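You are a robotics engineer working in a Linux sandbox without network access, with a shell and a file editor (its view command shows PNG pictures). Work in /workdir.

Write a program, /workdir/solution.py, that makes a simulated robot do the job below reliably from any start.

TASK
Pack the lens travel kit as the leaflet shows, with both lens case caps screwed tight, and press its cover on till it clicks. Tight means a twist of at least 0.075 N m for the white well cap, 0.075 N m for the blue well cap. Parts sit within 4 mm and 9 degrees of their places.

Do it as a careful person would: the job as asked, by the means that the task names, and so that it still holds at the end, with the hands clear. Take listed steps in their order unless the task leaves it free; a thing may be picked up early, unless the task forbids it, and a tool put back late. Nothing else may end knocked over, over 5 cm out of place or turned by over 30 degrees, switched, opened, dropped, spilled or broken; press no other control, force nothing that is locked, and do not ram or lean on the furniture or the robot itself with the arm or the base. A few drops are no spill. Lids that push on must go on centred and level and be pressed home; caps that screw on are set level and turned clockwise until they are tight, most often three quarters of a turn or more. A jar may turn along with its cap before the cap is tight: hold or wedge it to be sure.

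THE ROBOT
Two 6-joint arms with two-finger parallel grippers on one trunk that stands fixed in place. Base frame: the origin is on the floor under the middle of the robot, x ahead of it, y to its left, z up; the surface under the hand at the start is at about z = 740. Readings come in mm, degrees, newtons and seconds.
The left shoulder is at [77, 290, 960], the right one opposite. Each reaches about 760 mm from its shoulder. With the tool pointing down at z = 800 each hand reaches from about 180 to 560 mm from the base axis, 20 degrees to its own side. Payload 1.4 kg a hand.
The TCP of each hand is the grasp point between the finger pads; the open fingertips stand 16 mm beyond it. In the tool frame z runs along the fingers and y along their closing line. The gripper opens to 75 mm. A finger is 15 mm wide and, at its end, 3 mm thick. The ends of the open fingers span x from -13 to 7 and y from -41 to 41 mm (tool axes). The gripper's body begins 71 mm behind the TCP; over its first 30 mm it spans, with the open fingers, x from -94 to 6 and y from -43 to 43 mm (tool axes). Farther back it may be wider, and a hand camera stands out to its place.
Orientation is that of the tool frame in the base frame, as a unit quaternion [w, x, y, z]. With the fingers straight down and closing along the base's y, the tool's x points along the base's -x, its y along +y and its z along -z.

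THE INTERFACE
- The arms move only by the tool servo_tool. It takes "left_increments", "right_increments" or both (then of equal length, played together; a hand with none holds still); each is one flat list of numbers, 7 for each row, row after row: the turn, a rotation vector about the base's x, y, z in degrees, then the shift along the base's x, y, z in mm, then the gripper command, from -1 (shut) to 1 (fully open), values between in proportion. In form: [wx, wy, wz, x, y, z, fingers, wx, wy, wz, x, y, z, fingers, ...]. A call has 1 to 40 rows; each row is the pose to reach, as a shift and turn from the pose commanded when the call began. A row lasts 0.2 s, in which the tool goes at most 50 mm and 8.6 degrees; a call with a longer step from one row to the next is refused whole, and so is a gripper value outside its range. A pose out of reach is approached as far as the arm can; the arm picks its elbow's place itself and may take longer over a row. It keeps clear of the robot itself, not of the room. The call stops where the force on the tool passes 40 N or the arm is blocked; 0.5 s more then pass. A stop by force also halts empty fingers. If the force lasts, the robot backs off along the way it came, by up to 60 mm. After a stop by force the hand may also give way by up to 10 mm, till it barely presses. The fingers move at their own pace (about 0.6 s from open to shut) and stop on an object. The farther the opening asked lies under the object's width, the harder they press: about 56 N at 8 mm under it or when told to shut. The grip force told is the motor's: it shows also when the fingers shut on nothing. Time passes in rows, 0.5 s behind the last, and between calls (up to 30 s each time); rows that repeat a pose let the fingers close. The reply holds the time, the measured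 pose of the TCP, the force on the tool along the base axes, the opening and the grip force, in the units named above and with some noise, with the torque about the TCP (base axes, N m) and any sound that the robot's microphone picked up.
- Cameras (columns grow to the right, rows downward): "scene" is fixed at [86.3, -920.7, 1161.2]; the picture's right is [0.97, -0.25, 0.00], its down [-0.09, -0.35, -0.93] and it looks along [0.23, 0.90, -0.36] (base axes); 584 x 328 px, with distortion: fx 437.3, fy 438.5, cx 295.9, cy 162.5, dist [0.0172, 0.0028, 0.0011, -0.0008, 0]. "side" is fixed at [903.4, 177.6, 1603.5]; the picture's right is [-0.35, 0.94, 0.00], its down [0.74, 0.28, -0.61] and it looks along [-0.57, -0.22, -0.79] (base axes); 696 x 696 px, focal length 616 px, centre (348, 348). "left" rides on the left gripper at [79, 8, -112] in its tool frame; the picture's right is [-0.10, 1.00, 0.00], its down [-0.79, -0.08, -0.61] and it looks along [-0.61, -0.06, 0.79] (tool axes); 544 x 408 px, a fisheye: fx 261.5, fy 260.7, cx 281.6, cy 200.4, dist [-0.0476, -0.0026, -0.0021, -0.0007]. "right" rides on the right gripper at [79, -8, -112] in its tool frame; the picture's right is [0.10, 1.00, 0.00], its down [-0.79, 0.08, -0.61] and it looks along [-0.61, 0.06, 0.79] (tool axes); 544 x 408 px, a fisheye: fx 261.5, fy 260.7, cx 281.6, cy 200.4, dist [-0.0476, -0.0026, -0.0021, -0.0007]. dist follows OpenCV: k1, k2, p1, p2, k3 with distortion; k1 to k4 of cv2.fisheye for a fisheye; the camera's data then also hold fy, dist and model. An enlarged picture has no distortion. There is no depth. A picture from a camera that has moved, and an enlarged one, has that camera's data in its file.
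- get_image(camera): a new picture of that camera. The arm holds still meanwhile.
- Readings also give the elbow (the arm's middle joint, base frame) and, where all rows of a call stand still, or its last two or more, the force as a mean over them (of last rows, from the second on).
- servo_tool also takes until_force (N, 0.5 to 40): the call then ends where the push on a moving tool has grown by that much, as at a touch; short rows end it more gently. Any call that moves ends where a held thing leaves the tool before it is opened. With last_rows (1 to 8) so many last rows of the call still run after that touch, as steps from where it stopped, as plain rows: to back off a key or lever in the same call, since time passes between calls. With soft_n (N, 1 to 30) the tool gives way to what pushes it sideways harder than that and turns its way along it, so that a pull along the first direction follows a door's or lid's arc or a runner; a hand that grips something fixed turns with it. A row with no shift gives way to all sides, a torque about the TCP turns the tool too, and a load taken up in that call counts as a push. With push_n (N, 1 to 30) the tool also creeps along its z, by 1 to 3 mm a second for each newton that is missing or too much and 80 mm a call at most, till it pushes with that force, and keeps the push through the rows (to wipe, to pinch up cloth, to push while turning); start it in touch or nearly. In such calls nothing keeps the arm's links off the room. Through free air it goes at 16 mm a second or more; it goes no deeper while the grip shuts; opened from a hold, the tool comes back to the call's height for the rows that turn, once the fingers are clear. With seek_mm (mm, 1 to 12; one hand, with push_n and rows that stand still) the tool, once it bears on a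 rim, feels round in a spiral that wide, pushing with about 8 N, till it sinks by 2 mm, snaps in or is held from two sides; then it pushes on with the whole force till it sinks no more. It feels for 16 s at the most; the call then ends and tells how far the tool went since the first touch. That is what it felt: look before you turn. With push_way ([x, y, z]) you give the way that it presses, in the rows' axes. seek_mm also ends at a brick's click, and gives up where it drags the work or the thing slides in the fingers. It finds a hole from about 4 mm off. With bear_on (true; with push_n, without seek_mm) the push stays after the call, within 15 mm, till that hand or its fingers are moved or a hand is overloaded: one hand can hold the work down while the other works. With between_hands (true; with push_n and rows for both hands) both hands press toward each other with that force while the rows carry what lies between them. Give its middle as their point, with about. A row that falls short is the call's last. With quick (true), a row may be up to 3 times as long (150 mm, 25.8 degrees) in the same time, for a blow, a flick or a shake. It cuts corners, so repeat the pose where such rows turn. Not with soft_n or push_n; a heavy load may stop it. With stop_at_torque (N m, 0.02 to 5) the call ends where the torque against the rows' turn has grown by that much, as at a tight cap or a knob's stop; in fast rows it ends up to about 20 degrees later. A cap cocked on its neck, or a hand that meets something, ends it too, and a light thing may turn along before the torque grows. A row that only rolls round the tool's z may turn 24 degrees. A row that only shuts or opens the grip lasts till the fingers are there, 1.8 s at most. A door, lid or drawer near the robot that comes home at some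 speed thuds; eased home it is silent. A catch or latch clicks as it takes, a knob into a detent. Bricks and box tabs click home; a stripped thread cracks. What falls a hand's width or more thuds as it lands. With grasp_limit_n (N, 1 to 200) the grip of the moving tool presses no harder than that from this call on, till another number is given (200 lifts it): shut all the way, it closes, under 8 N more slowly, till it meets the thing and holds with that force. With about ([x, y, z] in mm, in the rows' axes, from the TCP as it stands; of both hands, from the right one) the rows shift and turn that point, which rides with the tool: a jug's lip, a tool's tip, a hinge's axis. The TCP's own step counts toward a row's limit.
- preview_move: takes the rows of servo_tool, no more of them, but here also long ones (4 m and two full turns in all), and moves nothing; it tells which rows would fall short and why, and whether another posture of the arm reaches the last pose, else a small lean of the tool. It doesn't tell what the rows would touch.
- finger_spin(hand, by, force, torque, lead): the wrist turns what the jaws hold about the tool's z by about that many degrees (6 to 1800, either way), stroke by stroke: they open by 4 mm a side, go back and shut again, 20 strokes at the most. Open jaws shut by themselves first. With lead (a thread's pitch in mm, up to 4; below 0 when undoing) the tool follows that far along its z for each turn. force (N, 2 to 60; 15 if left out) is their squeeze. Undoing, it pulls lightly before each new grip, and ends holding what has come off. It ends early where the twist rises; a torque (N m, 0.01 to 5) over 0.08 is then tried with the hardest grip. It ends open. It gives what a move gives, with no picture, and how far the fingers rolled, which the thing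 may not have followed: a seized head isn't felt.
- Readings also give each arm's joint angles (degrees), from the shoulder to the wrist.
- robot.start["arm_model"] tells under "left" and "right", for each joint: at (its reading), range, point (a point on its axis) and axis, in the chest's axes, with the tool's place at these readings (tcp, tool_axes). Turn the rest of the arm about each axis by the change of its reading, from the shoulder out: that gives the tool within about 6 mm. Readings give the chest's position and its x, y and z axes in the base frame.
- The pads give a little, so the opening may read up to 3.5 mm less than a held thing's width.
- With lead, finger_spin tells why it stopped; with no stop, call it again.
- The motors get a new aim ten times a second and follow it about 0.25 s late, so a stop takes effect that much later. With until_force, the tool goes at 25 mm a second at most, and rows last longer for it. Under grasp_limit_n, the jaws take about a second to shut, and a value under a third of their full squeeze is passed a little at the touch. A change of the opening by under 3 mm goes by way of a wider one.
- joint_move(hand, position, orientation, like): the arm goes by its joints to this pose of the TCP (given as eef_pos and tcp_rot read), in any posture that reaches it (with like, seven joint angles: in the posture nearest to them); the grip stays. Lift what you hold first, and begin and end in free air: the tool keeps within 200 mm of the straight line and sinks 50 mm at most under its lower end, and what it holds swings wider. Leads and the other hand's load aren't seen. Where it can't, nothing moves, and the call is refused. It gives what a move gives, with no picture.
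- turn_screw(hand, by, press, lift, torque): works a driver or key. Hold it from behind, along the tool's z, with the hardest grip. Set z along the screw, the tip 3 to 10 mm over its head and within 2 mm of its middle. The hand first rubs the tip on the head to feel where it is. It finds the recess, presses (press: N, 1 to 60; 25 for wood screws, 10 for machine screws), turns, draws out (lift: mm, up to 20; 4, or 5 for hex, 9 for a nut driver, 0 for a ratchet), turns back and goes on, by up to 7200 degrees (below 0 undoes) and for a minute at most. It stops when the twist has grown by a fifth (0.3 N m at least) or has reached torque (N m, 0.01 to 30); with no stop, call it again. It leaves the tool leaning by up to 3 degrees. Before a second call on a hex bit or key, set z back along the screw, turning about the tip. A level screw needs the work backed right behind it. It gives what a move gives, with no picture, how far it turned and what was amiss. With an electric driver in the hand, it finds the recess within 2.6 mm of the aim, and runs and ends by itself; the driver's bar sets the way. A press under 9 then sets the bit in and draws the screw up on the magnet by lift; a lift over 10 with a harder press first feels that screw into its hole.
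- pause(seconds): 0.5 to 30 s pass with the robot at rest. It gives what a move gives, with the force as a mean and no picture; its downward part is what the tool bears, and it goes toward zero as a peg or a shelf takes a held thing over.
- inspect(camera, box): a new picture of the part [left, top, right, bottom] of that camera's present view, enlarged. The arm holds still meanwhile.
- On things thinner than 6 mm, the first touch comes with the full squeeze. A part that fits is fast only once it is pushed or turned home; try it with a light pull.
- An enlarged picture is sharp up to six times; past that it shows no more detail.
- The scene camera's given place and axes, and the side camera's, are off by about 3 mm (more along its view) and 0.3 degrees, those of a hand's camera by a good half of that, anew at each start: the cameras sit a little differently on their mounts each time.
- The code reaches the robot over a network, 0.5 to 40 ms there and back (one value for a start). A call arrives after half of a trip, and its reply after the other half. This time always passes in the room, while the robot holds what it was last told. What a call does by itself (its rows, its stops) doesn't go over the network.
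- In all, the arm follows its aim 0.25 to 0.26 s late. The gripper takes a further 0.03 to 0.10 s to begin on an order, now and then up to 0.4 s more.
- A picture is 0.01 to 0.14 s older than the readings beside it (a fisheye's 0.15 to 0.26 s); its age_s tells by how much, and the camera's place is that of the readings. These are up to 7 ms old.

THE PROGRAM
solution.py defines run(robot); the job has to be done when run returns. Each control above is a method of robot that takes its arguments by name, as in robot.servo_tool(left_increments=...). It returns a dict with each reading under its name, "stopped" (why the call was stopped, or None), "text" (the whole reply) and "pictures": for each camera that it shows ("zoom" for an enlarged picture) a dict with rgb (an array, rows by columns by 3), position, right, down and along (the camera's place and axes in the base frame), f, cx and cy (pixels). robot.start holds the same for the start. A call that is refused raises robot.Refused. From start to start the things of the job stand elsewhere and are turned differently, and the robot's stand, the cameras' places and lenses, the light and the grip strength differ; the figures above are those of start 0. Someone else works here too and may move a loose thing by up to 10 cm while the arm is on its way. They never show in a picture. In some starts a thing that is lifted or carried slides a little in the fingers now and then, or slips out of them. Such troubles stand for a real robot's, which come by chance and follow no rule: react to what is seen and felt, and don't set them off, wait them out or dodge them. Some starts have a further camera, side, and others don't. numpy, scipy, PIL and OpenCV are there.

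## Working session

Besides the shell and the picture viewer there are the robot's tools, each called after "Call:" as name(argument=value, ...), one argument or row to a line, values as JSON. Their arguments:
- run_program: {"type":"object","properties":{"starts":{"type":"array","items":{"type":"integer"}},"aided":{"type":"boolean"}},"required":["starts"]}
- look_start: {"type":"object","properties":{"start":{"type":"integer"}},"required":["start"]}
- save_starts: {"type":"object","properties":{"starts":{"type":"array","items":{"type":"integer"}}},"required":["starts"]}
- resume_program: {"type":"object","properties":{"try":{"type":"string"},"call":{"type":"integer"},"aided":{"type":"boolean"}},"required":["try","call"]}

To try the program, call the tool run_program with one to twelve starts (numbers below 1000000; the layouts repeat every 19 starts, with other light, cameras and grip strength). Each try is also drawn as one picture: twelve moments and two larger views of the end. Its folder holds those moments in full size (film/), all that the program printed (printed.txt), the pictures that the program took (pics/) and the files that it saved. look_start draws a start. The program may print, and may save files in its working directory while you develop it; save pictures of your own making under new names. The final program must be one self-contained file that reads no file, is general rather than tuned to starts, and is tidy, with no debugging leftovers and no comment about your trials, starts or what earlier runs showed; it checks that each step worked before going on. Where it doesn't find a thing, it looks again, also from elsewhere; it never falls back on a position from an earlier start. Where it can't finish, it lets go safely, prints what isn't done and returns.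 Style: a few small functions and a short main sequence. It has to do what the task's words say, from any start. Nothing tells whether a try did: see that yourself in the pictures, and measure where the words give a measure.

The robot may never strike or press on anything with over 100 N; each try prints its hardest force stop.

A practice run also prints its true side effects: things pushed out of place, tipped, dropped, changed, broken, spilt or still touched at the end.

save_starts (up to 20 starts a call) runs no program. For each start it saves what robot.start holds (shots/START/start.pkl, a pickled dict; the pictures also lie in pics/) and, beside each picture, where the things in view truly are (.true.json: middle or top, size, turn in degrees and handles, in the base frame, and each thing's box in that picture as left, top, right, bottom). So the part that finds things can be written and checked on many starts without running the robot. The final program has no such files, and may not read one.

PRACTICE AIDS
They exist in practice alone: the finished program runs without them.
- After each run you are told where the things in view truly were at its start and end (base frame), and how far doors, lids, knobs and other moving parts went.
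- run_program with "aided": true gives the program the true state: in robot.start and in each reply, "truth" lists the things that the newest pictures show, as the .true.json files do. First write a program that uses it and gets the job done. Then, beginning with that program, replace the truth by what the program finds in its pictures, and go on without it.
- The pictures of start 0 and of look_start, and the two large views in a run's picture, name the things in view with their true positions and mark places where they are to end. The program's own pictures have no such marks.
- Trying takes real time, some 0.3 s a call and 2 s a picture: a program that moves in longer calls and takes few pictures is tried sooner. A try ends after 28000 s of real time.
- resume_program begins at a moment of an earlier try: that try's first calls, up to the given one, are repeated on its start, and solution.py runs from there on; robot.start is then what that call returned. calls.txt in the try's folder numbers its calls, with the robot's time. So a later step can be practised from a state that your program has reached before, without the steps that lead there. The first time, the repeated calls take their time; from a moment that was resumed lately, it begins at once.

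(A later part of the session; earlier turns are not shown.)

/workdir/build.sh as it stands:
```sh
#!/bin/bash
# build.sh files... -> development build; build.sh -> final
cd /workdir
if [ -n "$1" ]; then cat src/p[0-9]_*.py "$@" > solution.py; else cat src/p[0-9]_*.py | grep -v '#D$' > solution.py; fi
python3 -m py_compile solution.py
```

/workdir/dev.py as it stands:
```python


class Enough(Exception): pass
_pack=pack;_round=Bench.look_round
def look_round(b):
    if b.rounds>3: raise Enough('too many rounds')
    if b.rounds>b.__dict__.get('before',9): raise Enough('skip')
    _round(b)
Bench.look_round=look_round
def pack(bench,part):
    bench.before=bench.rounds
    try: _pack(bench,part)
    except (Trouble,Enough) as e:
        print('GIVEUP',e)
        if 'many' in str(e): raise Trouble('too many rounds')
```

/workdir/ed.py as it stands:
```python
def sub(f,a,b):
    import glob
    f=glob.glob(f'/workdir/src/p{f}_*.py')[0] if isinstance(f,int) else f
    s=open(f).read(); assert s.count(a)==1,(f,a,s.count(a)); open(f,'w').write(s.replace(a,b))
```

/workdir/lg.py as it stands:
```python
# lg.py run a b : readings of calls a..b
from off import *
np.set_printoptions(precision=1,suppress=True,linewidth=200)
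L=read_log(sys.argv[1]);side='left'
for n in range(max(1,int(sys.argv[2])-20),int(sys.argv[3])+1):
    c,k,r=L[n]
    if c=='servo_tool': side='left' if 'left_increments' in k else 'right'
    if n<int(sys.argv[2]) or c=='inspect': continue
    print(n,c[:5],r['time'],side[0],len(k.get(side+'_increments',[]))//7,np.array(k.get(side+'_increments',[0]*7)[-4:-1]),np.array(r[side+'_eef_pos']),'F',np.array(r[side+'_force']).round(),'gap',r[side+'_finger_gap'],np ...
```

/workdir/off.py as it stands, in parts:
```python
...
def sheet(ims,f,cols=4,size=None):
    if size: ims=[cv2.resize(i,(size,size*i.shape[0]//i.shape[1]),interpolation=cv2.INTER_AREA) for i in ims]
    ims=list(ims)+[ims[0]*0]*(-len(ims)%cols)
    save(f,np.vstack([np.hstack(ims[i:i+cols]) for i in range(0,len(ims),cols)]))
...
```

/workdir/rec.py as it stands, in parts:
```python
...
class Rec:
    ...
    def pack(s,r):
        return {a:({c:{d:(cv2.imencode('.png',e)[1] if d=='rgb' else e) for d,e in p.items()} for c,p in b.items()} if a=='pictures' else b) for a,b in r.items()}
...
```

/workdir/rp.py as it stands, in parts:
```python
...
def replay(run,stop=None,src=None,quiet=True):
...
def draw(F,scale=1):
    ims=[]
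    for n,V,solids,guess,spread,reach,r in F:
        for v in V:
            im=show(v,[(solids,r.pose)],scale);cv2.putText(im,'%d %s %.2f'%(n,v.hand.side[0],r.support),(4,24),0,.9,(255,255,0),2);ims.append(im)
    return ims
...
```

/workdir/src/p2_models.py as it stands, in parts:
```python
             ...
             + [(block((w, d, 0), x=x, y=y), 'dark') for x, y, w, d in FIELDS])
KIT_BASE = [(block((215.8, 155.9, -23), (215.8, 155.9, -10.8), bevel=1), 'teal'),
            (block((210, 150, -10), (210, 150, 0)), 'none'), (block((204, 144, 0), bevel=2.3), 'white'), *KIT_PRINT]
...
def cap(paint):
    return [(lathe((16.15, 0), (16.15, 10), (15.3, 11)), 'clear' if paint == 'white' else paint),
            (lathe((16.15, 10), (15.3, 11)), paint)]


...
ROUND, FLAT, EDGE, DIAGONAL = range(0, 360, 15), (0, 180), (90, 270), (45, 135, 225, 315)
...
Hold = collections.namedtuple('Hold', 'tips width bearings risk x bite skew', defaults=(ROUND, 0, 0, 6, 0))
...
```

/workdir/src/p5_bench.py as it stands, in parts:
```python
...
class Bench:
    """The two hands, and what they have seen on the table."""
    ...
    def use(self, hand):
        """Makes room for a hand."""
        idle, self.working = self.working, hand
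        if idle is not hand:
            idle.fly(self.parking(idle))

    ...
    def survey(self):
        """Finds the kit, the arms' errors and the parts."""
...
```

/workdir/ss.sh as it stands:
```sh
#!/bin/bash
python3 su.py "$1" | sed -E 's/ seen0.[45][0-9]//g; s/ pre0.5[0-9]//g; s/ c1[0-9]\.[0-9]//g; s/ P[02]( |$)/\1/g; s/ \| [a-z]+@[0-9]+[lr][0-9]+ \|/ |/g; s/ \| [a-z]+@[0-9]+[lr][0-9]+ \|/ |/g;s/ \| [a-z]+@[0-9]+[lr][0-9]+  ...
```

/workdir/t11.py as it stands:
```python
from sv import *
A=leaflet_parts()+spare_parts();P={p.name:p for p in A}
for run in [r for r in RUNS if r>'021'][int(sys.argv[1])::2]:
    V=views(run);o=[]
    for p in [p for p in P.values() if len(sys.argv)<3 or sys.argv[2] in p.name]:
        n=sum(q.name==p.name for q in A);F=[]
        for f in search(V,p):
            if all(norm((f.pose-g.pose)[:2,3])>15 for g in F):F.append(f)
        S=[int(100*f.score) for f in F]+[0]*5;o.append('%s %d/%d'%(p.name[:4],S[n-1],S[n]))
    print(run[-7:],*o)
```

```bash
cd /workdir && export OMP_NUM_THREADS=1; head -12 sv.py; head -12 off.py; cp src/p2_models.py tmp/p2_new.py; sed -i 's/(lathe((16.15, 10), (15.3, 11)), paint)\]/(lathe((15.3, 11)), paint)]/' src/p2_models.py; ./build.sh dev.py rec.py; (python3 t11.py 0 cap > tmp/a0.txt & python3 t11.py 1 cap > tmp/a1.txt; wait); cat tmp/a0.txt tmp/a1.txt | paste - - - ; cp tmp/p2_new.py src/p2_models.py
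```

```text
# sv.py : caches the first look round's views of runs in tmp/sv_run.pkl ; load with views(run)
from grab import *
from off import _H
def cache(run):
    V=grab(run)
    if V: pickle.dump([dict(raw=v.raw,f=v.f,centre=v.centre,pose=v.pose,free=v.free,white=v.hand.white,side=v.hand.side) for v in V],open(f'tmp/sv_{run}.pkl','wb'))
def mkview(d):
    v=View.__new__(View);v.__dict__.update(d);v.hand=_H();v.hand.white=d['white'];v.hand.side=d['side'];v.rgb=cv2.GaussianBlur(np.float32(v.raw/d['white']),(0,0),0.8);return v
def views(run): return [mkview(d) for d in pickle.load(open(f'tmp/sv_{run}.pkl','rb'))]
RUNS=sorted(f[7:-4] for f in glob.glob('tmp/sv_*.pkl'))
if __name__=='__main__':
    for r in sys.argv[1:]:
# offline helpers
from dv import *
import time,sys,os
for _f in sorted(glob.glob('/workdir/src/p[0-9]_*.py')): exec(compile(open(_f).read(),_f,'exec'))
class Fake:
    def __init__(s,start): s.start=start
    def inspect(s,**k): return {'pictures':{'zoom':s.pic}}
def survey_views(st):
    L=pickle.load(open(f'/workdir/runs/009_start{st}/log.pkl','rb'))
    rb=Fake(pickle.load(open(f'/workdir/shots/{st}/start.pkl','rb')))
    H={s:Hand(rb,s) for s in('left','right')}; W=[];Z=[]
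    for s,r,p,k in L:
_start0 whit 92/34 blue 88/39	start12 whit 81/38 blue 95/41	_start3 whit 87/32 blue 94/40
start55 whit 93/33 blue 94/40	start74 whit 86/26 blue 93/38	start29 whit 87/36 blue 74/40
_start1 whit 82/31 blue 82/35	_start2 whit 84/42 blue 94/40	_start7 whit 83/22 blue 94/43
start66 whit 81/60 blue 93/40	start17 whit 92/34 blue 94/39	start36 whit 89/20 blue 89/40
```

```bash
cd /workdir && cat > e15.py <<'E'


def run(robot):
    bench = Bench(robot)
    bench.survey()
    for part in bench.parts[:3]:
        pack(bench, part)
    bench.use(None)
E
./build.sh e15.py rec.py
```

```text
(no output)
```

Call:
run_program(
  starts=[20,39,58,77,96,210,33,52],
  aided=true,
)

```text
start 20: the program ran to its end; ended at 434 s after 260 calls; force stops 0; side effects: none; picture: runs/038_start20/film.png
truly, at the start (base frame, mm): travel kit base middle [412.0, -75.0, 752.0], turned -99.0 degrees; blue lens blister middle [295.0, 288.0, 769.0], turned -86.0 degrees; purple lens blister middle [298.0, 245.0, 769.0], turned -86.0 degrees; purple lens blister middle [302.0, 201.0, 769.0], turned -86.0 degrees; blue lens blister middle [308.0, 113.0, 769.0], turned -86.0 degrees; purple lens blister middle [243.0, 285.0, 769.0], turned -86.0 degrees; blue lens blister middle [246.0, 241.0, 769.0], turned -86.0 degrees; blue lens blister middle [253.0, 153.0, 769.0], turned -86.0 degrees; purple lens blister middle [256.0, 109.0, 769.0], turned -86.0 degrees; sealed solution bottle middle [659.0, -378.0, 775.0], turned 111.0 degrees; sealed saline bottle middle [281.0, -201.0, 775.0], turned -108.0 degrees; sealed cleaner bottle middle [444.0, -224.0, 775.0], turned -88.0 degrees; sealed drops bottle middle [502.0, -461.0, 774.0], turned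 -81.0 degrees; tweezers tube middle [415.0, -383.0, 779.0], turned -90.0 degrees; lens wand middle [415.0, -448.0, 774.0], turned -90.0 degrees; pocket mirror middle [415.0, -303.0, 778.0], turned -90.0 degrees
truly, at the end (base frame, mm): travel kit base middle [414.0, -74.0, 752.0], turned -99.0 degrees; blue lens blister middle [295.0, 288.0, 769.0], turned -86.0 degrees; purple lens blister middle [298.0, 245.0, 769.0], turned -86.0 degrees; purple lens blister middle [302.0, 201.0, 769.0], turned -86.0 degrees; blue lens blister middle [308.0, 113.0, 769.0], turned -86.0 degrees; purple lens blister middle [243.0, 285.0, 769.0], turned -86.0 degrees; blue lens blister middle [246.0, 241.0, 769.0], turned -86.0 degrees; blue lens blister middle [253.0, 153.0, 769.0], turned -86.0 degrees; purple lens blister middle [256.0, 109.0, 769.0], turned -86.0 degrees; sealed solution bottle middle [659.0, -378.0, 775.0], turned 111.0 degrees; sealed saline bottle middle [281.0, -201.0, 775.0], turned -108.0 degrees; sealed cleaner bottle middle [444.0, -224.0, 775.0], turned -88.0 degrees; sealed drops bottle middle [502.0, -461.0, 774.0], turned -81.0 degrees; tweezers tube middle [415.0, -383.0, 779.0], turned -90.0 degrees; lens wand middle [415.0, -448.0, 774.0], turned -90.0 degrees; pocket mirror middle [415.0, -303.0, 778.0], turned -90.0 degrees





























































































































































































































































































































































































































































































































































































































































































































































































































































































































































































































































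











































































































































































































































































































































































































































































































































































































































































































































































































































































































































































































































































































































































































































































































































































































































































































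calls 260 real 803 cpu 79

start 39: the program ran to its end; ended at 428 s after 258 calls; force stops 0; side effects: none; picture: runs/038_start39/film.png
truly, at the start (base frame, mm): travel kit base middle [412.0, -75.0, 752.0], turned -99.0 degrees; blue lens blister middle [295.0, 288.0, 769.0], turned -86.0 degrees; purple lens blister middle [298.0, 245.0, 769.0], turned -86.0 degrees; purple lens blister middle [302.0, 201.0, 769.0], turned -86.0 degrees; blue lens blister middle [308.0, 113.0, 769.0], turned -86.0 degrees; purple lens blister middle [243.0, 285.0, 769.0], turned -86.0 degrees; blue lens blister middle [246.0, 241.0, 769.0], turned -86.0 degrees; blue lens blister middle [253.0, 153.0, 769.0], turned -86.0 degrees; purple lens blister middle [256.0, 109.0, 769.0], turned -86.0 degrees; sealed solution bottle middle [659.0, -378.0, 775.0], turned 111.0 degrees; sealed saline bottle middle [281.0, -201.0, 775.0], turned -108.0 degrees; sealed cleaner bottle middle [444.0, -224.0, 775.0], turned -88.0 degrees; sealed drops bottle middle [502.0, -461.0, 774.0], turned -81.0 degrees; tweezers tube middle [415.0, -383.0, 779.0], turned -90.0 degrees; lens wand middle [415.0, -448.0, 774.0], turned -90.0 degrees; pocket mirror middle [415.0, -303.0, 778.0], turned -90.0 degrees
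truly, at the end (base frame, mm): travel kit base middle [412.0, -74.0, 752.0], turned -99.0 degrees; blue lens blister middle [295.0, 288.0, 769.0], turned -86.0 degrees; purple lens blister middle [298.0, 245.0, 769.0], turned -86.0 degrees; purple lens blister middle [302.0, 201.0, 769.0], turned -86.0 degrees; blue lens blister middle [308.0, 113.0, 769.0], turned -86.0 degrees; purple lens blister middle [243.0, 285.0, 769.0], turned -86.0 degrees; blue lens blister middle [246.0, 241.0, 769.0], turned -86.0 degrees; blue lens blister middle [253.0, 153.0, 769.0], turned -86.0 degrees; purple lens blister middle [256.0, 109.0, 769.0], turned -86.0 degrees; sealed solution bottle middle [659.0, -378.0, 775.0], turned 111.0 degrees; sealed saline bottle middle [281.0, -201.0, 775.0], turned -108.0 degrees; sealed cleaner bottle middle [444.0, -224.0, 775.0], turned -88.0 degrees; sealed drops bottle middle [502.0, -461.0, 774.0], turned -81.0 degrees; tweezers tube middle [415.0, -383.0, 779.0], turned -90.0 degrees; lens wand middle [415.0, -448.0, 774.0], turned -90.0 degrees; pocket mirror middle [415.0, -303.0, 778.0], turned -90.0 degrees

















































































































































































































































































































































































































































































































































































































































































































































































































































































































































































































































































































































































































































































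























































































































































































































































































































































































































































































































































































































































































































































































































































































































































































































































































































































































































































































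calls 258 real 776 cpu 80

start 58: the program ran to its end; ended at 423 s after 258 calls; force stops 0; side effects: none; picture: runs/038_start58/film.png
truly, at the start (base frame, mm): travel kit base middle [412.0, -75.0, 752.0], turned -99.0 degrees; blue lens blister middle [295.0, 288.0, 769.0], turned -86.0 degrees; purple lens blister middle [298.0, 245.0, 769.0], turned -86.0 degrees; purple lens blister middle [302.0, 201.0, 769.0], turned -86.0 degrees; blue lens blister middle [308.0, 113.0, 769.0], turned -86.0 degrees; purple lens blister middle [243.0, 285.0, 769.0], turned -86.0 degrees; blue lens blister middle [246.0, 241.0, 769.0], turned -86.0 degrees; blue lens blister middle [253.0, 153.0, 769.0], turned -86.0 degrees; purple lens blister middle [256.0, 109.0, 769.0], turned -86.0 degrees; sealed solution bottle middle [659.0, -378.0, 775.0], turned 111.0 degrees; sealed saline bottle middle [281.0, -201.0, 775.0], turned -108.0 degrees; sealed cleaner bottle middle [444.0, -224.0, 775.0], turned -88.0 degrees; sealed drops bottle middle [502.0, -461.0, 774.0], turned -81.0 degrees; tweezers tube middle [415.0, -383.0, 779.0], turned -90.0 degrees; lens wand middle [415.0, -448.0, 774.0], turned -90.0 degrees; pocket mirror middle [415.0, -303.0, 778.0], turned -90.0 degrees
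truly, at the end (base frame, mm): travel kit base middle [411.0, -74.0, 752.0], turned -100.0 degrees; blue lens blister middle [295.0, 288.0, 769.0], turned -86.0 degrees; purple lens blister middle [298.0, 245.0, 769.0], turned -86.0 degrees; purple lens blister middle [302.0, 201.0, 769.0], turned -86.0 degrees; blue lens blister middle [308.0, 113.0, 769.0], turned -86.0 degrees; purple lens blister middle [243.0, 285.0, 769.0], turned -86.0 degrees; blue lens blister middle [246.0, 241.0, 769.0], turned -86.0 degrees; blue lens blister middle [253.0, 153.0, 769.0], turned -86.0 degrees; purple lens blister middle [256.0, 109.0, 769.0], turned -86.0 degrees; sealed solution bottle middle [659.0, -378.0, 775.0], turned 111.0 degrees; sealed saline bottle middle [281.0, -201.0, 775.0], turned -108.0 degrees; sealed cleaner bottle middle [444.0, -224.0, 775.0], turned -88.0 degrees; sealed drops bottle middle [502.0, -461.0, 774.0], turned -81.0 degrees; tweezers tube middle [415.0, -383.0, 779.0], turned -90.0 degrees; lens wand middle [415.0, -448.0, 774.0], turned -90.0 degrees; pocket mirror middle [415.0, -303.0, 778.0], turned -90.0 degrees
















































































































































































































































































































































































































































































































































































































































































































































































































































































































































































































































































































































































































































































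
























































































































































































































































































































































































































































































































































































































































































































































































































































































































































































































































































































































































































































































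calls 258 real 788 cpu 80

start 77: the program ran to its end; ended at 457 s after 272 calls; force stops 0; side effects: none; picture: runs/038_start77/film.png
truly, at the start (base frame, mm): travel kit base middle [412.0, -75.0, 752.0], turned -99.0 degrees; blue lens blister middle [295.0, 289.0, 769.0], turned -86.0 degrees; purple lens blister middle [298.0, 245.0, 769.0], turned -86.0 degrees; purple lens blister middle [301.0, 201.0, 769.0], turned -86.0 degrees; blue lens blister middle [308.0, 113.0, 769.0], turned -86.0 degrees; purple lens blister middle [243.0, 285.0, 769.0], turned -86.0 degrees; blue lens blister middle [246.0, 241.0, 769.0], turned -86.0 degrees; blue lens blister middle [253.0, 153.0, 769.0], turned -86.0 degrees; purple lens blister middle [256.0, 109.0, 769.0], turned -86.0 degrees; sealed solution bottle middle [659.0, -378.0, 775.0], turned 111.0 degrees; sealed saline bottle middle [281.0, -200.0, 775.0], turned -108.0 degrees; sealed cleaner bottle middle [444.0, -224.0, 775.0], turned -88.0 degrees; sealed drops bottle middle [502.0, -461.0, 774.0], turned -81.0 degrees; tweezers tube middle [415.0, -383.0, 779.0], turned -90.0 degrees; lens wand middle [415.0, -448.0, 774.0], turned -90.0 degrees; pocket mirror middle [415.0, -303.0, 778.0], turned -90.0 degrees
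truly, at the end (base frame, mm): travel kit base middle [409.0, -74.0, 752.0], turned -100.0 degrees; blue lens blister middle [295.0, 289.0, 769.0], turned -86.0 degrees; purple lens blister middle [298.0, 245.0, 769.0], turned -86.0 degrees; purple lens blister middle [301.0, 201.0, 769.0], turned -86.0 degrees; blue lens blister middle [308.0, 113.0, 769.0], turned -86.0 degrees; purple lens blister middle [243.0, 285.0, 769.0], turned -86.0 degrees; blue lens blister middle [246.0, 241.0, 769.0], turned -86.0 degrees; blue lens blister middle [253.0, 153.0, 769.0], turned -86.0 degrees; purple lens blister middle [256.0, 109.0, 769.0], turned -86.0 degrees; sealed solution bottle middle [659.0, -378.0, 775.0], turned 111.0 degrees; sealed saline bottle middle [281.0, -200.0, 775.0], turned -108.0 degrees; sealed cleaner bottle middle [444.0, -224.0, 775.0], turned -88.0 degrees; sealed drops bottle middle [502.0, -461.0, 774.0], turned -81.0 degrees; tweezers tube middle [415.0, -383.0, 779.0], turned -90.0 degrees; lens wand middle [415.0, -448.0, 774.0], turned -90.0 degrees; pocket mirror middle [415.0, -303.0, 778.0], turned -90.0 degrees
















































































































































































































































































































































































































































































































































































































































































































































































































































































































































































































































































































































































































































































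
























































































































































































































































































































































































































































































































































































































































































































































































































































































































































































































































































































































































































































































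calls 272 real 820 cpu 81

start 96: the program ran to its end; ended at 458 s after 276 calls; force stops 0; side effects: none; picture: runs/038_start96/film.png
truly, at the start (base frame, mm): travel kit base middle [412.0, -75.0, 752.0], turned -99.0 degrees; blue lens blister middle [295.0, 288.0, 769.0], turned -86.0 degrees; purple lens blister middle [298.0, 245.0, 769.0], turned -86.0 degrees; purple lens blister middle [302.0, 201.0, 769.0], turned -86.0 degrees; blue lens blister middle [308.0, 113.0, 769.0], turned -86.0 degrees; purple lens blister middle [243.0, 285.0, 769.0], turned -86.0 degrees; blue lens blister middle [246.0, 241.0, 769.0], turned -86.0 degrees; blue lens blister middle [253.0, 153.0, 769.0], turned -86.0 degrees; purple lens blister middle [256.0, 109.0, 769.0], turned -86.0 degrees; sealed solution bottle middle [659.0, -378.0, 775.0], turned 111.0 degrees; sealed saline bottle middle [281.0, -201.0, 775.0], turned -108.0 degrees; sealed cleaner bottle middle [444.0, -224.0, 775.0], turned -88.0 degrees; sealed drops bottle middle [502.0, -461.0, 774.0], turned -81.0 degrees; tweezers tube middle [415.0, -383.0, 779.0], turned -90.0 degrees; lens wand middle [415.0, -448.0, 774.0], turned -90.0 degrees; pocket mirror middle [415.0, -303.0, 778.0], turned -90.0 degrees
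truly, at the end (base frame, mm): travel kit base middle [412.0, -75.0, 752.0], turned -99.0 degrees; blue lens blister middle [295.0, 288.0, 769.0], turned -86.0 degrees; purple lens blister middle [298.0, 245.0, 769.0], turned -86.0 degrees; purple lens blister middle [302.0, 201.0, 769.0], turned -86.0 degrees; blue lens blister middle [308.0, 113.0, 769.0], turned -86.0 degrees; purple lens blister middle [243.0, 285.0, 769.0], turned -86.0 degrees; blue lens blister middle [246.0, 241.0, 769.0], turned -86.0 degrees; blue lens blister middle [253.0, 153.0, 769.0], turned -86.0 degrees; purple lens blister middle [256.0, 109.0, 769.0], turned -86.0 degrees; sealed solution bottle middle [659.0, -378.0, 775.0], turned 111.0 degrees; sealed saline bottle middle [281.0, -201.0, 775.0], turned -108.0 degrees; sealed cleaner bottle middle [444.0, -224.0, 775.0], turned -88.0 degrees; sealed drops bottle middle [502.0, -461.0, 774.0], turned -81.0 degrees; tweezers tube middle [415.0, -383.0, 779.0], turned -90.0 degrees; lens wand middle [415.0, -448.0, 774.0], turned -90.0 degrees; pocket mirror middle [415.0, -303.0, 778.0], turned -90.0 degrees

















































































































































































































































































































































































































































































































































































































































































































































































































































































































































































































































































































































































































































































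























































































































































































































































































































































































































































































































































































































































































































































































































































































































































































































































































































































































































































































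calls 276 real 825 cpu 82

start 210: the program ran to its end; ended at 431 s after 258 calls; force stops 0; side effects: none; picture: runs/038_start210/film.png
truly, at the start (base frame, mm): travel kit base middle [412.0, -75.0, 752.0], turned -99.0 degrees; blue lens blister middle [295.0, 288.0, 769.0], turned -86.0 degrees; purple lens blister middle [298.0, 245.0, 769.0], turned -86.0 degrees; purple lens blister middle [302.0, 201.0, 769.0], turned -86.0 degrees; blue lens blister middle [308.0, 113.0, 769.0], turned -86.0 degrees; purple lens blister middle [243.0, 285.0, 769.0], turned -86.0 degrees; blue lens blister middle [246.0, 241.0, 769.0], turned -86.0 degrees; blue lens blister middle [253.0, 153.0, 769.0], turned -86.0 degrees; purple lens blister middle [256.0, 109.0, 769.0], turned -86.0 degrees; sealed solution bottle middle [659.0, -378.0, 775.0], turned 111.0 degrees; sealed saline bottle middle [281.0, -201.0, 775.0], turned -108.0 degrees; sealed cleaner bottle middle [444.0, -224.0, 775.0], turned -88.0 degrees; sealed drops bottle middle [502.0, -461.0, 774.0], turned -81.0 degrees; tweezers tube middle [415.0, -383.0, 779.0], turned -90.0 degrees; lens wand middle [415.0, -448.0, 774.0], turned -90.0 degrees; pocket mirror middle [415.0, -303.0, 778.0], turned -90.0 degrees
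truly, at the end (base frame, mm): travel kit base middle [412.0, -74.0, 752.0], turned -99.0 degrees; blue lens blister middle [295.0, 288.0, 769.0], turned -86.0 degrees; purple lens blister middle [298.0, 245.0, 769.0], turned -86.0 degrees; purple lens blister middle [302.0, 201.0, 769.0], turned -86.0 degrees; blue lens blister middle [308.0, 113.0, 769.0], turned -86.0 degrees; purple lens blister middle [243.0, 285.0, 769.0], turned -86.0 degrees; blue lens blister middle [246.0, 241.0, 769.0], turned -86.0 degrees; blue lens blister middle [253.0, 153.0, 769.0], turned -86.0 degrees; purple lens blister middle [256.0, 109.0, 769.0], turned -86.0 degrees; sealed solution bottle middle [659.0, -378.0, 775.0], turned 111.0 degrees; sealed saline bottle middle [281.0, -201.0, 775.0], turned -108.0 degrees; sealed cleaner bottle middle [444.0, -224.0, 775.0], turned -88.0 degrees; sealed drops bottle middle [502.0, -461.0, 774.0], turned -81.0 degrees; tweezers tube middle [415.0, -383.0, 779.0], turned -90.0 degrees; lens wand middle [415.0, -448.0, 774.0], turned -90.0 degrees; pocket mirror middle [415.0, -303.0, 778.0], turned -90.0 degrees

















































































































































































































































































































































































































































































































































































































































































































































































































































































































































































































































































































































































































































































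























































































































































































































































































































































































































































































































































































































































































































































































































































































































































































































































































































































































































































































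calls 258 real 785 cpu 81

start 33: the program ran to its end; ended at 489 s after 283 calls; force stops 0; side effects: none; picture: runs/038_start33/film.png
truly, at the start (base frame, mm): travel kit base middle [317.0, 102.0, 752.0], turned -68.0 degrees; blue lens blister middle [299.0, 479.0, 769.0], turned -86.0 degrees; purple lens blister middle [301.0, 435.0, 769.0], turned -86.0 degrees; purple lens blister middle [304.0, 391.0, 769.0], turned -86.0 degrees; blue lens blister middle [310.0, 303.0, 769.0], turned -86.0 degrees; purple lens blister middle [247.0, 475.0, 769.0], turned -86.0 degrees; blue lens blister middle [249.0, 432.0, 769.0], turned -86.0 degrees; blue lens blister middle [255.0, 344.0, 769.0], turned -86.0 degrees; purple lens blister middle [258.0, 300.0, 769.0], turned -86.0 degrees; sealed solution bottle middle [518.0, -359.0, 775.0], turned 18.0 degrees; sealed saline bottle middle [473.0, 35.0, 775.0], turned -32.0 degrees; sealed cleaner bottle middle [313.0, -220.0, 779.0], turned 113.0 degrees; sealed drops bottle middle [480.0, -70.0, 774.0], turned -13.0 degrees; tweezers tube middle [415.0, -183.0, 779.0], turned -90.0 degrees; lens wand middle [415.0, -248.0, 774.0], turned -90.0 degrees; pocket mirror middle [415.0, -103.0, 778.0], turned -90.0 degrees
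truly, at the end (base frame, mm): travel kit base middle [318.0, 100.0, 752.0], turned -68.0 degrees; blue lens blister middle [299.0, 479.0, 769.0], turned -86.0 degrees; purple lens blister middle [301.0, 435.0, 769.0], turned -86.0 degrees; purple lens blister middle [304.0, 391.0, 769.0], turned -86.0 degrees; blue lens blister middle [310.0, 303.0, 769.0], turned -86.0 degrees; purple lens blister middle [247.0, 475.0, 769.0], turned -86.0 degrees; blue lens blister middle [249.0, 432.0, 769.0], turned -86.0 degrees; blue lens blister middle [255.0, 344.0, 769.0], turned -86.0 degrees; purple lens blister middle [258.0, 300.0, 769.0], turned -86.0 degrees; sealed solution bottle middle [518.0, -359.0, 775.0], turned 18.0 degrees; sealed saline bottle middle [473.0, 35.0, 775.0], turned -32.0 degrees; sealed cleaner bottle middle [313.0, -220.0, 779.0], turned 113.0 degrees; sealed drops bottle middle [480.0, -70.0, 774.0], turned -13.0 degrees; tweezers tube middle [415.0, -183.0, 779.0], turned -90.0 degrees; lens wand middle [415.0, -248.0, 774.0], turned -90.0 degrees; pocket mirror middle [415.0, -103.0, 778.0], turned -90.0 degrees






















































































































































































































































































































































































































































































































































































































































































































































































































































































































































































































































































































































































































































































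


















































































































































































































































































































































































































































































































































































































































































































































































































































































































































































































































































































































































































































































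calls 283 real 837 cpu 96

start 52: the program ran to its end; ended at 477 s after 267 calls; force stops 0; side effects: none; picture: runs/038_start52/film.png
truly, at the start (base frame, mm): travel kit base middle [317.0, 102.0, 752.0], turned -68.0 degrees; blue lens blister middle [299.0, 479.0, 769.0], turned -86.0 degrees; purple lens blister middle [302.0, 435.0, 769.0], turned -86.0 degrees; purple lens blister middle [304.0, 391.0, 769.0], turned -86.0 degrees; blue lens blister middle [310.0, 303.0, 769.0], turned -86.0 degrees; purple lens blister middle [247.0, 475.0, 769.0], turned -86.0 degrees; blue lens blister middle [250.0, 431.0, 769.0], turned -86.0 degrees; blue lens blister middle [255.0, 344.0, 769.0], turned -86.0 degrees; purple lens blister middle [258.0, 300.0, 769.0], turned -86.0 degrees; sealed solution bottle middle [518.0, -359.0, 775.0], turned 18.0 degrees; sealed saline bottle middle [473.0, 35.0, 775.0], turned -32.0 degrees; sealed cleaner bottle middle [313.0, -220.0, 779.0], turned 113.0 degrees; sealed drops bottle middle [480.0, -70.0, 774.0], turned -13.0 degrees; tweezers tube middle [415.0, -183.0, 779.0], turned -90.0 degrees; lens wand middle [415.0, -248.0, 774.0], turned -90.0 degrees; pocket mirror middle [415.0, -103.0, 778.0], turned -90.0 degrees
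truly, at the end (base frame, mm): travel kit base middle [318.0, 100.0, 752.0], turned -68.0 degrees; blue lens blister middle [299.0, 479.0, 769.0], turned -86.0 degrees; purple lens blister middle [302.0, 435.0, 769.0], turned -86.0 degrees; purple lens blister middle [304.0, 391.0, 769.0], turned -86.0 degrees; blue lens blister middle [310.0, 303.0, 769.0], turned -86.0 degrees; purple lens blister middle [247.0, 475.0, 769.0], turned -86.0 degrees; blue lens blister middle [250.0, 431.0, 769.0], turned -86.0 degrees; blue lens blister middle [255.0, 344.0, 769.0], turned -86.0 degrees; purple lens blister middle [258.0, 300.0, 769.0], turned -86.0 degrees; sealed solution bottle middle [518.0, -359.0, 775.0], turned 18.0 degrees; sealed saline bottle middle [473.0, 35.0, 775.0], turned -32.0 degrees; sealed cleaner bottle middle [310.0, -216.0, 779.0], turned 112.0 degrees; sealed drops bottle middle [479.0, -68.0, 774.0], turned -14.0 degrees; tweezers tube middle [413.0, -180.0, 779.0], turned -91.0 degrees; lens wand middle [412.0, -245.0, 774.0], turned -91.0 degrees; pocket mirror middle [414.0, -100.0, 778.0], turned -91.0 degrees






















































































































































































































































































































































































































































































































































































































































































































































































































































































































































































































































































































































































































































































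


















































































































































































































































































































































































































































































































































































































































































































































































































































































































































































































































































































































































































































































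calls 267 real 828 cpu 94
```

```bash
cd /workdir && ./ss.sh '038*'; for r in runs/038*; do echo $r; grep -A14 "^== white" $r/printed.txt | grep -E "==|settle|gap" | tail -6 | cut -c1-110; done | head -60;  grep -A22 "^== blue" runs/038_start52/printed.txt | grep -E "==|settle|gap|pre"
```

```text
038_start20 ROUND(0.80) | whic@107r25 c33.3 | whic@113r15 c45.5 r1:196 r1:74T r0:1T | bluc@185r15 r5:187 r5:84T r5:0T
038_start210 ROUND(0.79) | whic@108r15 c44.0 | whic@114r15 c49.6 r0:185 r1:87T r0:1T | bluc@185r15 r5:187 r5:83T r5:1T
038_start33 ROUND(0.79) | whic@110r0 l1:187 l1:83T l0:-0T | bluc@183r30 c128.9 | bluc@191r30 c156.5 r5:37 r5:89 r5:145T r5:-1T
038_start39 ROUND(0.77) | whic@108r25 c29.9 | whic@114r25 c37.0 r1:182 r1:89T r0:1T | bluc@185r15 r5:187 r4:83T r5:1T
038_start52 ROUND(0.77) | whic@111r5 l1:184 l1:88T l0:-0T | bluc@182r25 c44.9 | bluc@190r30 c57.6 r6:194 r5:77T r6:-0T
038_start58 ROUND(0.85) | whic@109r25 c32.7 | whic@115r25 c33.1 r1:182 r1:88T r0:-0T | bluc@186r15 r5:187 r5:82T r5:1T
038_start77 ROUND(0.78) | lenc@80r0 P3 | whic@122r25 c32.1 | whic@128r25 c32.9 r1:182 r1:89T r0:1T | bluc@201r15 r5:187 r5:84T r5:1T
038_start96 ROUND(0.80) | whic@108r25 c43.6 | whic@114r15 c52.1 r4:185 r4:66 r5:22T r5:1T | bluc@202r15 r5:187 r5:85T r5:-0T
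runs/038_start20
== white cap 107 right cost 33.3 width 32 tilt 25 z 22 [ 244.51 -276.65  746.2 ] 
== white cap 113 right cost 45.5 width 32 tilt 15 z 22 [ 242.88 -276.61  746.06] 
     settle [-0.69 -0.87 -1.53] e 136
     gap 31.1 52.5
runs/038_start210
== white cap 108 right cost 44.0 width 32 tilt 15 z 22 [ 244.97 -276.39  744.99] 
== white cap 114 right cost 49.6 width 32 tilt 15 z 22 [ 243.25 -276.67  745.31] 
     settle [ 0.28  0.52 -0.73] e 135
     gap 31.0 52.6
runs/038_start33
== white cap 110 right cost 5.5 width 32 tilt 0 z 18 [ 440.9  -340.26  743.46] 
     settle [-1.32  0.98  0.15] e 99
     gap 31.0 52.8
runs/038_start39
== white cap 108 right cost 29.9 width 32 tilt 25 z 22 [ 244.79 -276.71  745.  ] 
== white cap 114 right cost 37.0 width 32 tilt 25 z 22 [ 243.7  -277.06  745.28] 
     settle [-0.62  0.1   0.04] e 127
     gap 31.0 53.3
runs/038_start52
== white cap 111 right cost 5.3 width 32 tilt 5 z 19 [ 440.45 -338.77  743.59] 
     settle [-0.54 -0.13 -0.14] e 105
     gap 30.9 52.8
runs/038_start58
== white cap 109 right cost 32.7 width 32 tilt 25 z 22 [ 244.72 -276.04  745.35] 
== white cap 115 right cost 33.1 width 32 tilt 25 z 22 [ 243.25 -276.9   746.02] 
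     settle [-0.05  0.67 -0.32] e 127
     gap 30.8 52.8
runs/038_start77
== white cap 122 right cost 32.1 width 32 tilt 25 z 22 [ 245.61 -276.91  744.67] 
== white cap 128 right cost 32.9 width 32 tilt 25 z 22 [ 243.9  -277.83  744.74] 
     settle [-0.18 -0.22 -2.01] e 127
     settle [ 0.45  0.11 -2.29] e 126
     settle [-0.3   0.37 -1.82] e 126
     gap 31.2 52.9
runs/038_start96
== white cap 108 right cost 43.6 width 32 tilt 25 z 22 [ 244.72 -276.64  745.55] 
== white cap 114 right cost 52.1 width 32 tilt 15 z 22 [ 243.65 -276.23  745.34] 
     settle [ 0.1  -0.83 -1.37] e 135
     gap 31.0 52.9
== blue cap 182 right cost 44.9 width 32 tilt 25 z 20 [180.62 -94.13 741.22] 
     pre 0.98 0.91 [ 0.   -0.   -0.   -0.64 -1.21 -0.21] z 741.0
     pre 0.95 0.90 [ 0.01 -0.02 -0.    0.02 -0.41 -0.44] z 740.6
== blue cap 190 right cost 57.6 width 32 tilt 30 z 20 [180.   -95.76 740.57] 
     pre 0.93 0.91 [-0.    0.    0.    0.12  0.38 -0.31] z 740.3
     pre 0.95 0.90 [-0.    0.   -0.    0.22 -0.08 -0.25] z 740.0
     settle [-0.02  0.35 -3.54] e 113
     settle [-0.73 -0.45 -3.68] e 114
     settle [-0.21 -0.36 -3.51] e 113
     settle [ 0.09 -0.13 -3.22] e 113
     settle [ 0.24 -0.14 -3.15] e 113
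     settle [ 0.7   0.79 -2.6 ] e 113
     gap 30.9 53.1
```

```bash
cd /workdir && cat > q.py <<'E'
from ed import sub
sub(2,"[Hold(2.5, 32), Hold(5, 32, DIAGONAL, 3)], ROUND","[Hold(2.5, 32), Hold(5, 32, DIAGONAL, 3), Hold(7, 32, risk=20)], ROUND")
E
python3 q.py; ./ss.sh '037_start202'; awk '/^== purple blister 480/,/^== mirror/' runs/037_start202/printed.txt | grep -vE "rest|kit " | cut -c1-130 | sed 's/  */ /g' | head -90
```

```text
037_start202 ROUND(0.87) | whic@115r50 r10:197 r5:73T r5:-0T | bluc@189r5 {The blue cap: the fingers missed it.} ROUND(0.91) | bluc@240r5 r1:196 r1:75T r0:0T | purb@480l30 P6 | purb@546l35 P11 | cov@922l30 <947 heard: snap']> {DONE}
== purple blister 480 left cost 7.8 width 28 tilt 30 z 44 [458.24 257.54 745.78] 
 pre 0.65 0.56 [ 0.01 0.08 -0.31 -0.6 0.59 0.44] z 746.2
 pre 0.68 0.52 [-0.02 0.1 -0.15 -0.19 0.4 -0.08] z 746.1
 settle [-1.44 0.46 0.69] e 120
 gap 26.9 59.8
 seen 0.75 [80] [ 0.18 0.15 -0.02 0.3 -0.2 0.38]
 seen 0.78 [85, 44] [-3.14 -5.8 -0.04 3.25 -1.93 -2.56]
 peck [ 0 -1] [0. 0.] [-0.07 0.49 -0.25 0.09 -2.15 14.64]
 peck [ 0 -1] [-0.04 1.08] [-0.34 0.57 0.13 -0.26 -2.63 14.68]
 seen 0.74 [84, 45] [ 0.23 0.75 -0. -0.57 0.14 0.41]
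 peck [ 0 -1] [-0.22 -0.82] [-0.15 0.35 0.02 -0.22 -2.78 14.67]
 peck [ 0 -1] [-0.22 0.16] [-0.31 0.47 0.42 -2.81 -1.26 15.03]
 seen 0.77 [83, 44] [-0.58 -0.88 -0.01 0.26 -0.03 0.07]
 peck [ 0 -1] [1.02 0.63] [-0.77 0.35 0.22 -2. -3.7 14.5 ]
 peck [ 0 -1] [2.22 2.64] [-1.05 0.52 0.18 0.41 -1.13 0.69]
 home [-0.43 0.45 -0. 0.31 -0.81 0.92]
 seen 0.57 [120, 69] [ 0.04 0.13 -0.11 -0.07 -0.1 -0.56]
== purple blister 546 left cost 5.2 width 28 tilt 35 z 44 [454.7 301.01 745.67] 
 pre 0.67 0.54 [-0.05 0.06 1.17 0.29 0.44 0.66] z 746.3
 pre 0.69 0.50 [ 0.07 0.11 -0.02 -0.09 0.27 -0.68] z 745.6
 settle [-0.44 -0.08 -0.57] e 128
 gap 26.9 60.1
 seen 0.84 [82] [-1.47 -2.83 -0.01 0.81 -0.34 0.16]
 seen 0.71 [85, 43] [-2.08 -3.99 -0.02 2.22 -1.14 -1.47]
 peck [ 0 -1] [0. 0.] [ 0.11 0.48 -0.26 0.8 -0.55 14.72]
 peck [ 0 -1] [-0.4 0.27] [-0.29 0.13 -0.23 1.55 -1.17 14.92]
 seen 0.81 [84, 43] [-0.07 0.09 -0.01 -0.22 -0.05 0.09]
 peck [ 0 -1] [-0.23 -0.82] [-0.07 0.31 0.26 -1.19 -1.71 14.93]
 peck [ 0 -1] [ 0.25 -0.37] [-0.12 0.48 0.18 -1.27 -1.67 15.02]
 seen 0.77 [85, 41] [ 0.78 1.51 -0.01 0.47 -0.56 -0.85]
 peck [ 0 -1] [1.03 0.63] [-0.17 0.31 -0.02 0.53 -0.94 14.12]
 peck [ 0 -1] [1.27 1.41] [-0.44 0.39 0.27 -1.44 -0.4 14.25]
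 seen 0.76 [84, 43] [-0.71 -1.2 -0.01 0.06 0.17 0.35]
 peck [ 0 -1] [-1.44 0.3 ] [-0.36 0.17 0.1 -2.93 -1.08 14.26]
 peck [ 0 -1] [-0.7 0.98] [-0.34 0.05 0.22 -2.02 -0.44 14.06]
 seen 0.77 [85, 46] [ 0.04 0.18 -0.02 0.25 -0.2 -0.29]
 peck [ 0 -1] [ 0.98 -1.39] [-0.15 0.52 0.3 -1.43 -3.03 14.63]
 peck [ 0 -1] [ 2.19 -0.56] [-0.08 0.23 0.1 0.1 -1.58 14.24]
 seen 0.79 [85, 44] [ 0.06 0.28 -0.02 -0.2 0.04 0.02]
 peck [ 0 -1] [0.25 1.88] [-0.97 0.22 0.07 -0.25 -1.72 0.56]
 home [-0.51 0.18 0.17 -0.31 -1.55 0.48]
 seen 0.71 [120, 51] [-0.34 -0.44 -0.3 0.77 -0.77 -0.05]
== purple blister 637 left cost 4.4 width 7 tilt 0 z 45 [399.86 341.46 745.81] 
 pre 0.97 0.99 [-0.07 -0.13 0.68 -0.22 -0.77 0.74] z 746.6
 pre 0.89 0.98 [-0.09 -0.13 -0.18 0.33 -0.59 -0.77] z 745.8
 settle [-0.27 -0.28 0.41] e 111
 gap 6.0 59.2
 seen 0.85 [47] [-0.23 0.21 -0.03 0.43 0.49 0.38]
 seen 0.89 [46, 48] [ 0.93 -0.42 -0.02 0.07 0.46 -0.02]
 peck [ 0 -1] [0. 0.] [-0.52 0.71 0. -0.01 -0.54 -0. ]
 home [-0.14 0.48 -0.12 -0.78 0.07 0.07]
 seen 0.89 [120, 58] [-0.23 0.64 -0.55 -0.49 -0.31 -0.34]
== mirror 667 right cost 1.7 width 5 tilt 20 z 62 [ 570.93 -250.92 744.05] 
```

```bash
cd /workdir && cat > q.py <<'E'
import glob,re,collections,numpy as np
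H=collections.defaultdict(collections.Counter)
for f in sorted(glob.glob('runs/03[4578]*/printed.txt')):
    txt=open(f).read()
    for blk in txt.split('\n== ')[1:]:
        head=blk.split('\n')[0];m=re.match(r'(\D+) (\d+) (\w+) cost (\S+) width (\d+) tilt (\d+)',head)
        if not m: continue
        P=[[np.array(x.split(),float) for x in re.findall(r'\[([^\]]*)\]',l)] for l in blk.split('\n') if ' peck ' in l]
        if not P: continue
        name=m[1].split()[-1];H[name,m[5]][len(P)]+=1
        if len(P)>2:
            print(f[5:-12],name,m[2],m[3][0],'w'+m[5],'t'+m[6],' '.join('%s%.1f>%.1f'%('+0-'[1-int(w[1])]+':',a[1],e[4]) for w,a,e in P))
for k,v in sorted(H.items()): print(k,sorted(v.items()))
E
python3 q.py
```

```text
034_start45 cap 111 r w32 t20 0:0.0>0.0 0:-0.0>-2.2 0:0.2>-1.2 0:0.8>1.0
034_start53 case 78 r w26 t10 +:0.0>2.2 +:-1.1>2.4 +:-0.6>1.9 +:-1.9>1.9 -:0.1>-1.6
034_start53 wipes 579 r w12 t35 +:0.0>0.1 +:-0.1>0.8 +:0.6>0.8
034_start55 blister 536 l w7 t15 -:0.0>-0.3 -:0.2>0.2 -:-0.7>-1.0
034_start59 tube 570 r w14 t20 0:0.0>-1.8 0:0.9>-0.6 0:-0.3>-1.6 0:0.3>-1.7 0:-0.4>-3.3 0:1.0>-0.2 0:1.3>-0.4
034_start69 case 78 r w26 t0 -:0.0>1.8 -:-0.9>-0.3 -:-0.8>-4.4 -:1.0>-1.4 +:0.7>4.8 +:-0.9>5.0 +:0.2>7.4 +:-0.5>8.7 -:-1.4>0.6 -:-2.3>-6.3 -:1.9>0.5
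034_start69 tube 644 r w14 t15 0:0.0>-2.3 0:1.2>0.4 0:-0.4>-2.0 0:0.4>-1.3
035_start68 wand 604 r w12 t15 0:0.0>-0.6 0:0.3>-0.8 0:0.6>-1.4
035_start72 case 77 r w26 t10 +:0.0>6.0 +:-2.0>3.2 -:-0.6>-1.5
035_start72 wipes 615 r w12 t35 +:0.0>1.1 +:-0.6>1.7 +:0.6>1.1
035_start77 tube 576 r w14 t0 -:0.0>-3.4 -:1.7>-1.1 +:-0.4>1.3
037_start202 blister 480 l w28 t30 -:0.0>-2.1 -:1.1>-2.6 -:-0.8>-2.8 -:0.2>-1.3 -:0.6>-3.7 -:2.6>-1.1
037_start202 blister 546 l w28 t35 -:0.0>-0.6 -:0.3>-1.2 -:-0.8>-1.7 -:-0.4>-1.7 -:0.6>-0.9 -:1.4>-0.4 -:0.3>-1.1 -:1.0>-0.4 -:-1.4>-3.0 -:-0.6>-1.6 -:1.9>-1.7
037_start207 case 78 r w26 t5 -:0.0>-2.6 -:1.0>0.2 -:-0.7>-3.5 -:0.8>-0.6
037_start209 cap 109 r w32 t5 0:0.0>1.0 0:-0.5>1.1 0:0.6>2.5 0:-0.3>0.4
038_start77 case 80 r w26 t0 +:0.0>15.2 +:-1.7>12.9 -:-0.7>-1.4
('blister', '28') [(1, 35), (2, 1), (6, 1), (11, 1)]
('blister', '7') [(1, 245), (2, 4), (3, 1)]
('bottle', '13') [(1, 31), (2, 4)]
('bottle', '19') [(1, 97), (2, 8)]
('cap', '32') [(1, 78), (2, 6), (4, 2)]
('case', '26') [(1, 38), (2, 1), (3, 2), (4, 1), (5, 1), (11, 1)]
('cover', '15') [(1, 8), (2, 1)]
('cover', '16') [(1, 15), (2, 3)]
('cover', '55') [(1, 2)]
('cover', '56') [(1, 6)]
('mirror', '5') [(1, 29), (2, 5)]
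('mirror', '50') [(1, 1)]
('tube', '14') [(1, 22), (2, 10), (3, 1), (4, 1), (7, 1)]
('wand', '12') [(1, 24), (2, 10), (3, 1)]
('wipes', '12') [(1, 28), (2, 3), (3, 2)]
('wipes', '36') [(2, 1)]
```

```bash
cd /workdir && cat rp.py | head -40; python3 lg.py 037_start202 546 568 | cut -c1-150
```

```text
# rp.py run a b [exp] : replays the run's own solution.py and draws the fits made between calls a and b
from off import *
import io,contextlib
time.sleep=lambda s:None
def replay(run,stop=None,src=None,quiet=True):
    d=glob.glob(f'/workdir/runs/{run}')[0];s=open(src or d+'/solution.py').read().split('import pickle, traceback')[0]
    G={};exec(compile(s,'sol','exec'),G);R=Replay(run,stop);F=[];f0=G['fit'];G['REC']=R
    def fit2(views,solids,guess,spread,reach=5,**k):
        r=f0(views,solids,guess,spread,reach,**k)
        import copy;F.append((R.n,[copy.copy(v) for v in views],solids,guess,spread,reach,r));return r
    s0=G['search'];cf=d+'/search.pkl';C=pickle.load(open(cf,'rb')) if os.path.exists(cf) else {}
    def search2(views,part,*a):
        k=(R.n,part.name)
        if k not in C: G['fit']=f0;C[k]=[tuple(x) for x in s0(views,part,*a)];G['fit']=fit2;pickle.dump(C,open(cf,'wb'))
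        return [G['Find'](*x) for x in C[k]]
    G['fit']=fit2;G['search']=search2
    try:
        with contextlib.redirect_stdout(io.StringIO() if quiet else sys.stdout): G['run'](R)
    except (Done,Exception) as e: print('end:',repr(e))
    return G,F
def draw(F,scale=1):
    ims=[]
    for n,V,solids,guess,spread,reach,r in F:
        for v in V:
            im=show(v,[(solids,r.pose)],scale);cv2.putText(im,'%d %s %.2f'%(n,v.hand.side[0],r.support),(4,24),0,.9,(255,255,0),2);ims.append(im)
    return ims
if __name__=='__main__':
    ns=list(map(int,sys.argv[2].split(',')));G,F=replay(sys.argv[1],max(ns))
    F=[f for f in F if any(a<=f[0]<=b for a,b in zip(ns[::2],ns[1::2])) and (f[2] is G['KIT_PRINT'])==('kit' in sys.argv)]
    sheet(draw(F),'tmp/s.png',5,380)
547 servo 918.7 l 18 [-76.2 280.6  72.2] [444.7 298.7 896.3] F [ 2. -1.  0.] gap 46.0   
548 pause 919.7 l 0 [0 0 0] [444.7 298.6 896.3] F [ 2. -0.  1.] gap 46.0   
550 servo 921.6 l 6 [  0.5   0.7 -71.9] [447.4 298.1 827.7] F [-1.  1.  1.] gap 46.0   
551 pause 922.6 l 0 [0 0 0] [447.  298.6 827.5] F [0. 0. 1.] gap 46.0   
553 servo 925.4 l 10 [ -0.8   0.2 -45. ] [446.1 298.8 783.4] F [1. 1. 2.] gap 46.0   
554 servo 926.5 l 2 [0. 0. 0.] [446.3 298.9 782.4] F [0. 1. 2.] gap 26.9   
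555 servo 928.0 l 5 [ 0.8 -0.2 25.9] [444.4 298.1 803.6] F [ 0.  0. -2.] gap 26.9   
556 servo 932.0 l 17 [  55.5 -270.3   92.2] [503.1  30.5 899.9] F [-5.  4. -1.] gap 26.9   
557 pause 933.0 l 0 [0 0 0] [503.1  30.5 900.1] F [-2.  2.  0.] gap 26.9   
560 servo 934.8 l 5 [  0.2  -2.  -37.7] [502.4  27.9 864.5] F [ 2. -1.  1.] gap 26.9   
561 servo 936.8 l 7 [ -0.4  -0.3 -51.9] [501.7  27.  814.9] F [-1.  0.  1.] gap 26.9   
562 pause 937.8 l 0 [0 0 0] [501.6  26.6 814.1] F [1. 0. 0.] gap 26.9   
567 servo 947.0 l 38 [-11.1   8.4 -32.1] [503.2  28.4 802.4] F [-4.  3.  8.] gap 26.9   
568 servo 948.7 l 6 [12.3 -7.  29.6] [503.1  28.4 803.6] F [-2.  0.  0.] gap 26.9   
```

```bash
cd /workdir && cat > q.py <<'E'
from rp import *
G,F=replay('037_start202',580)
F=[f for f in F if 562<=f[0]<=580 and f[2] is not G['KIT_BASE']]
seen=set();out=[]
for f in F:
    if f[0] not in seen: seen.add(f[0]);out.append(f)
sheet(draw(out,2),'tmp/s.png',2,700)
E
python3 q.py
```

```text
end: Done()
```

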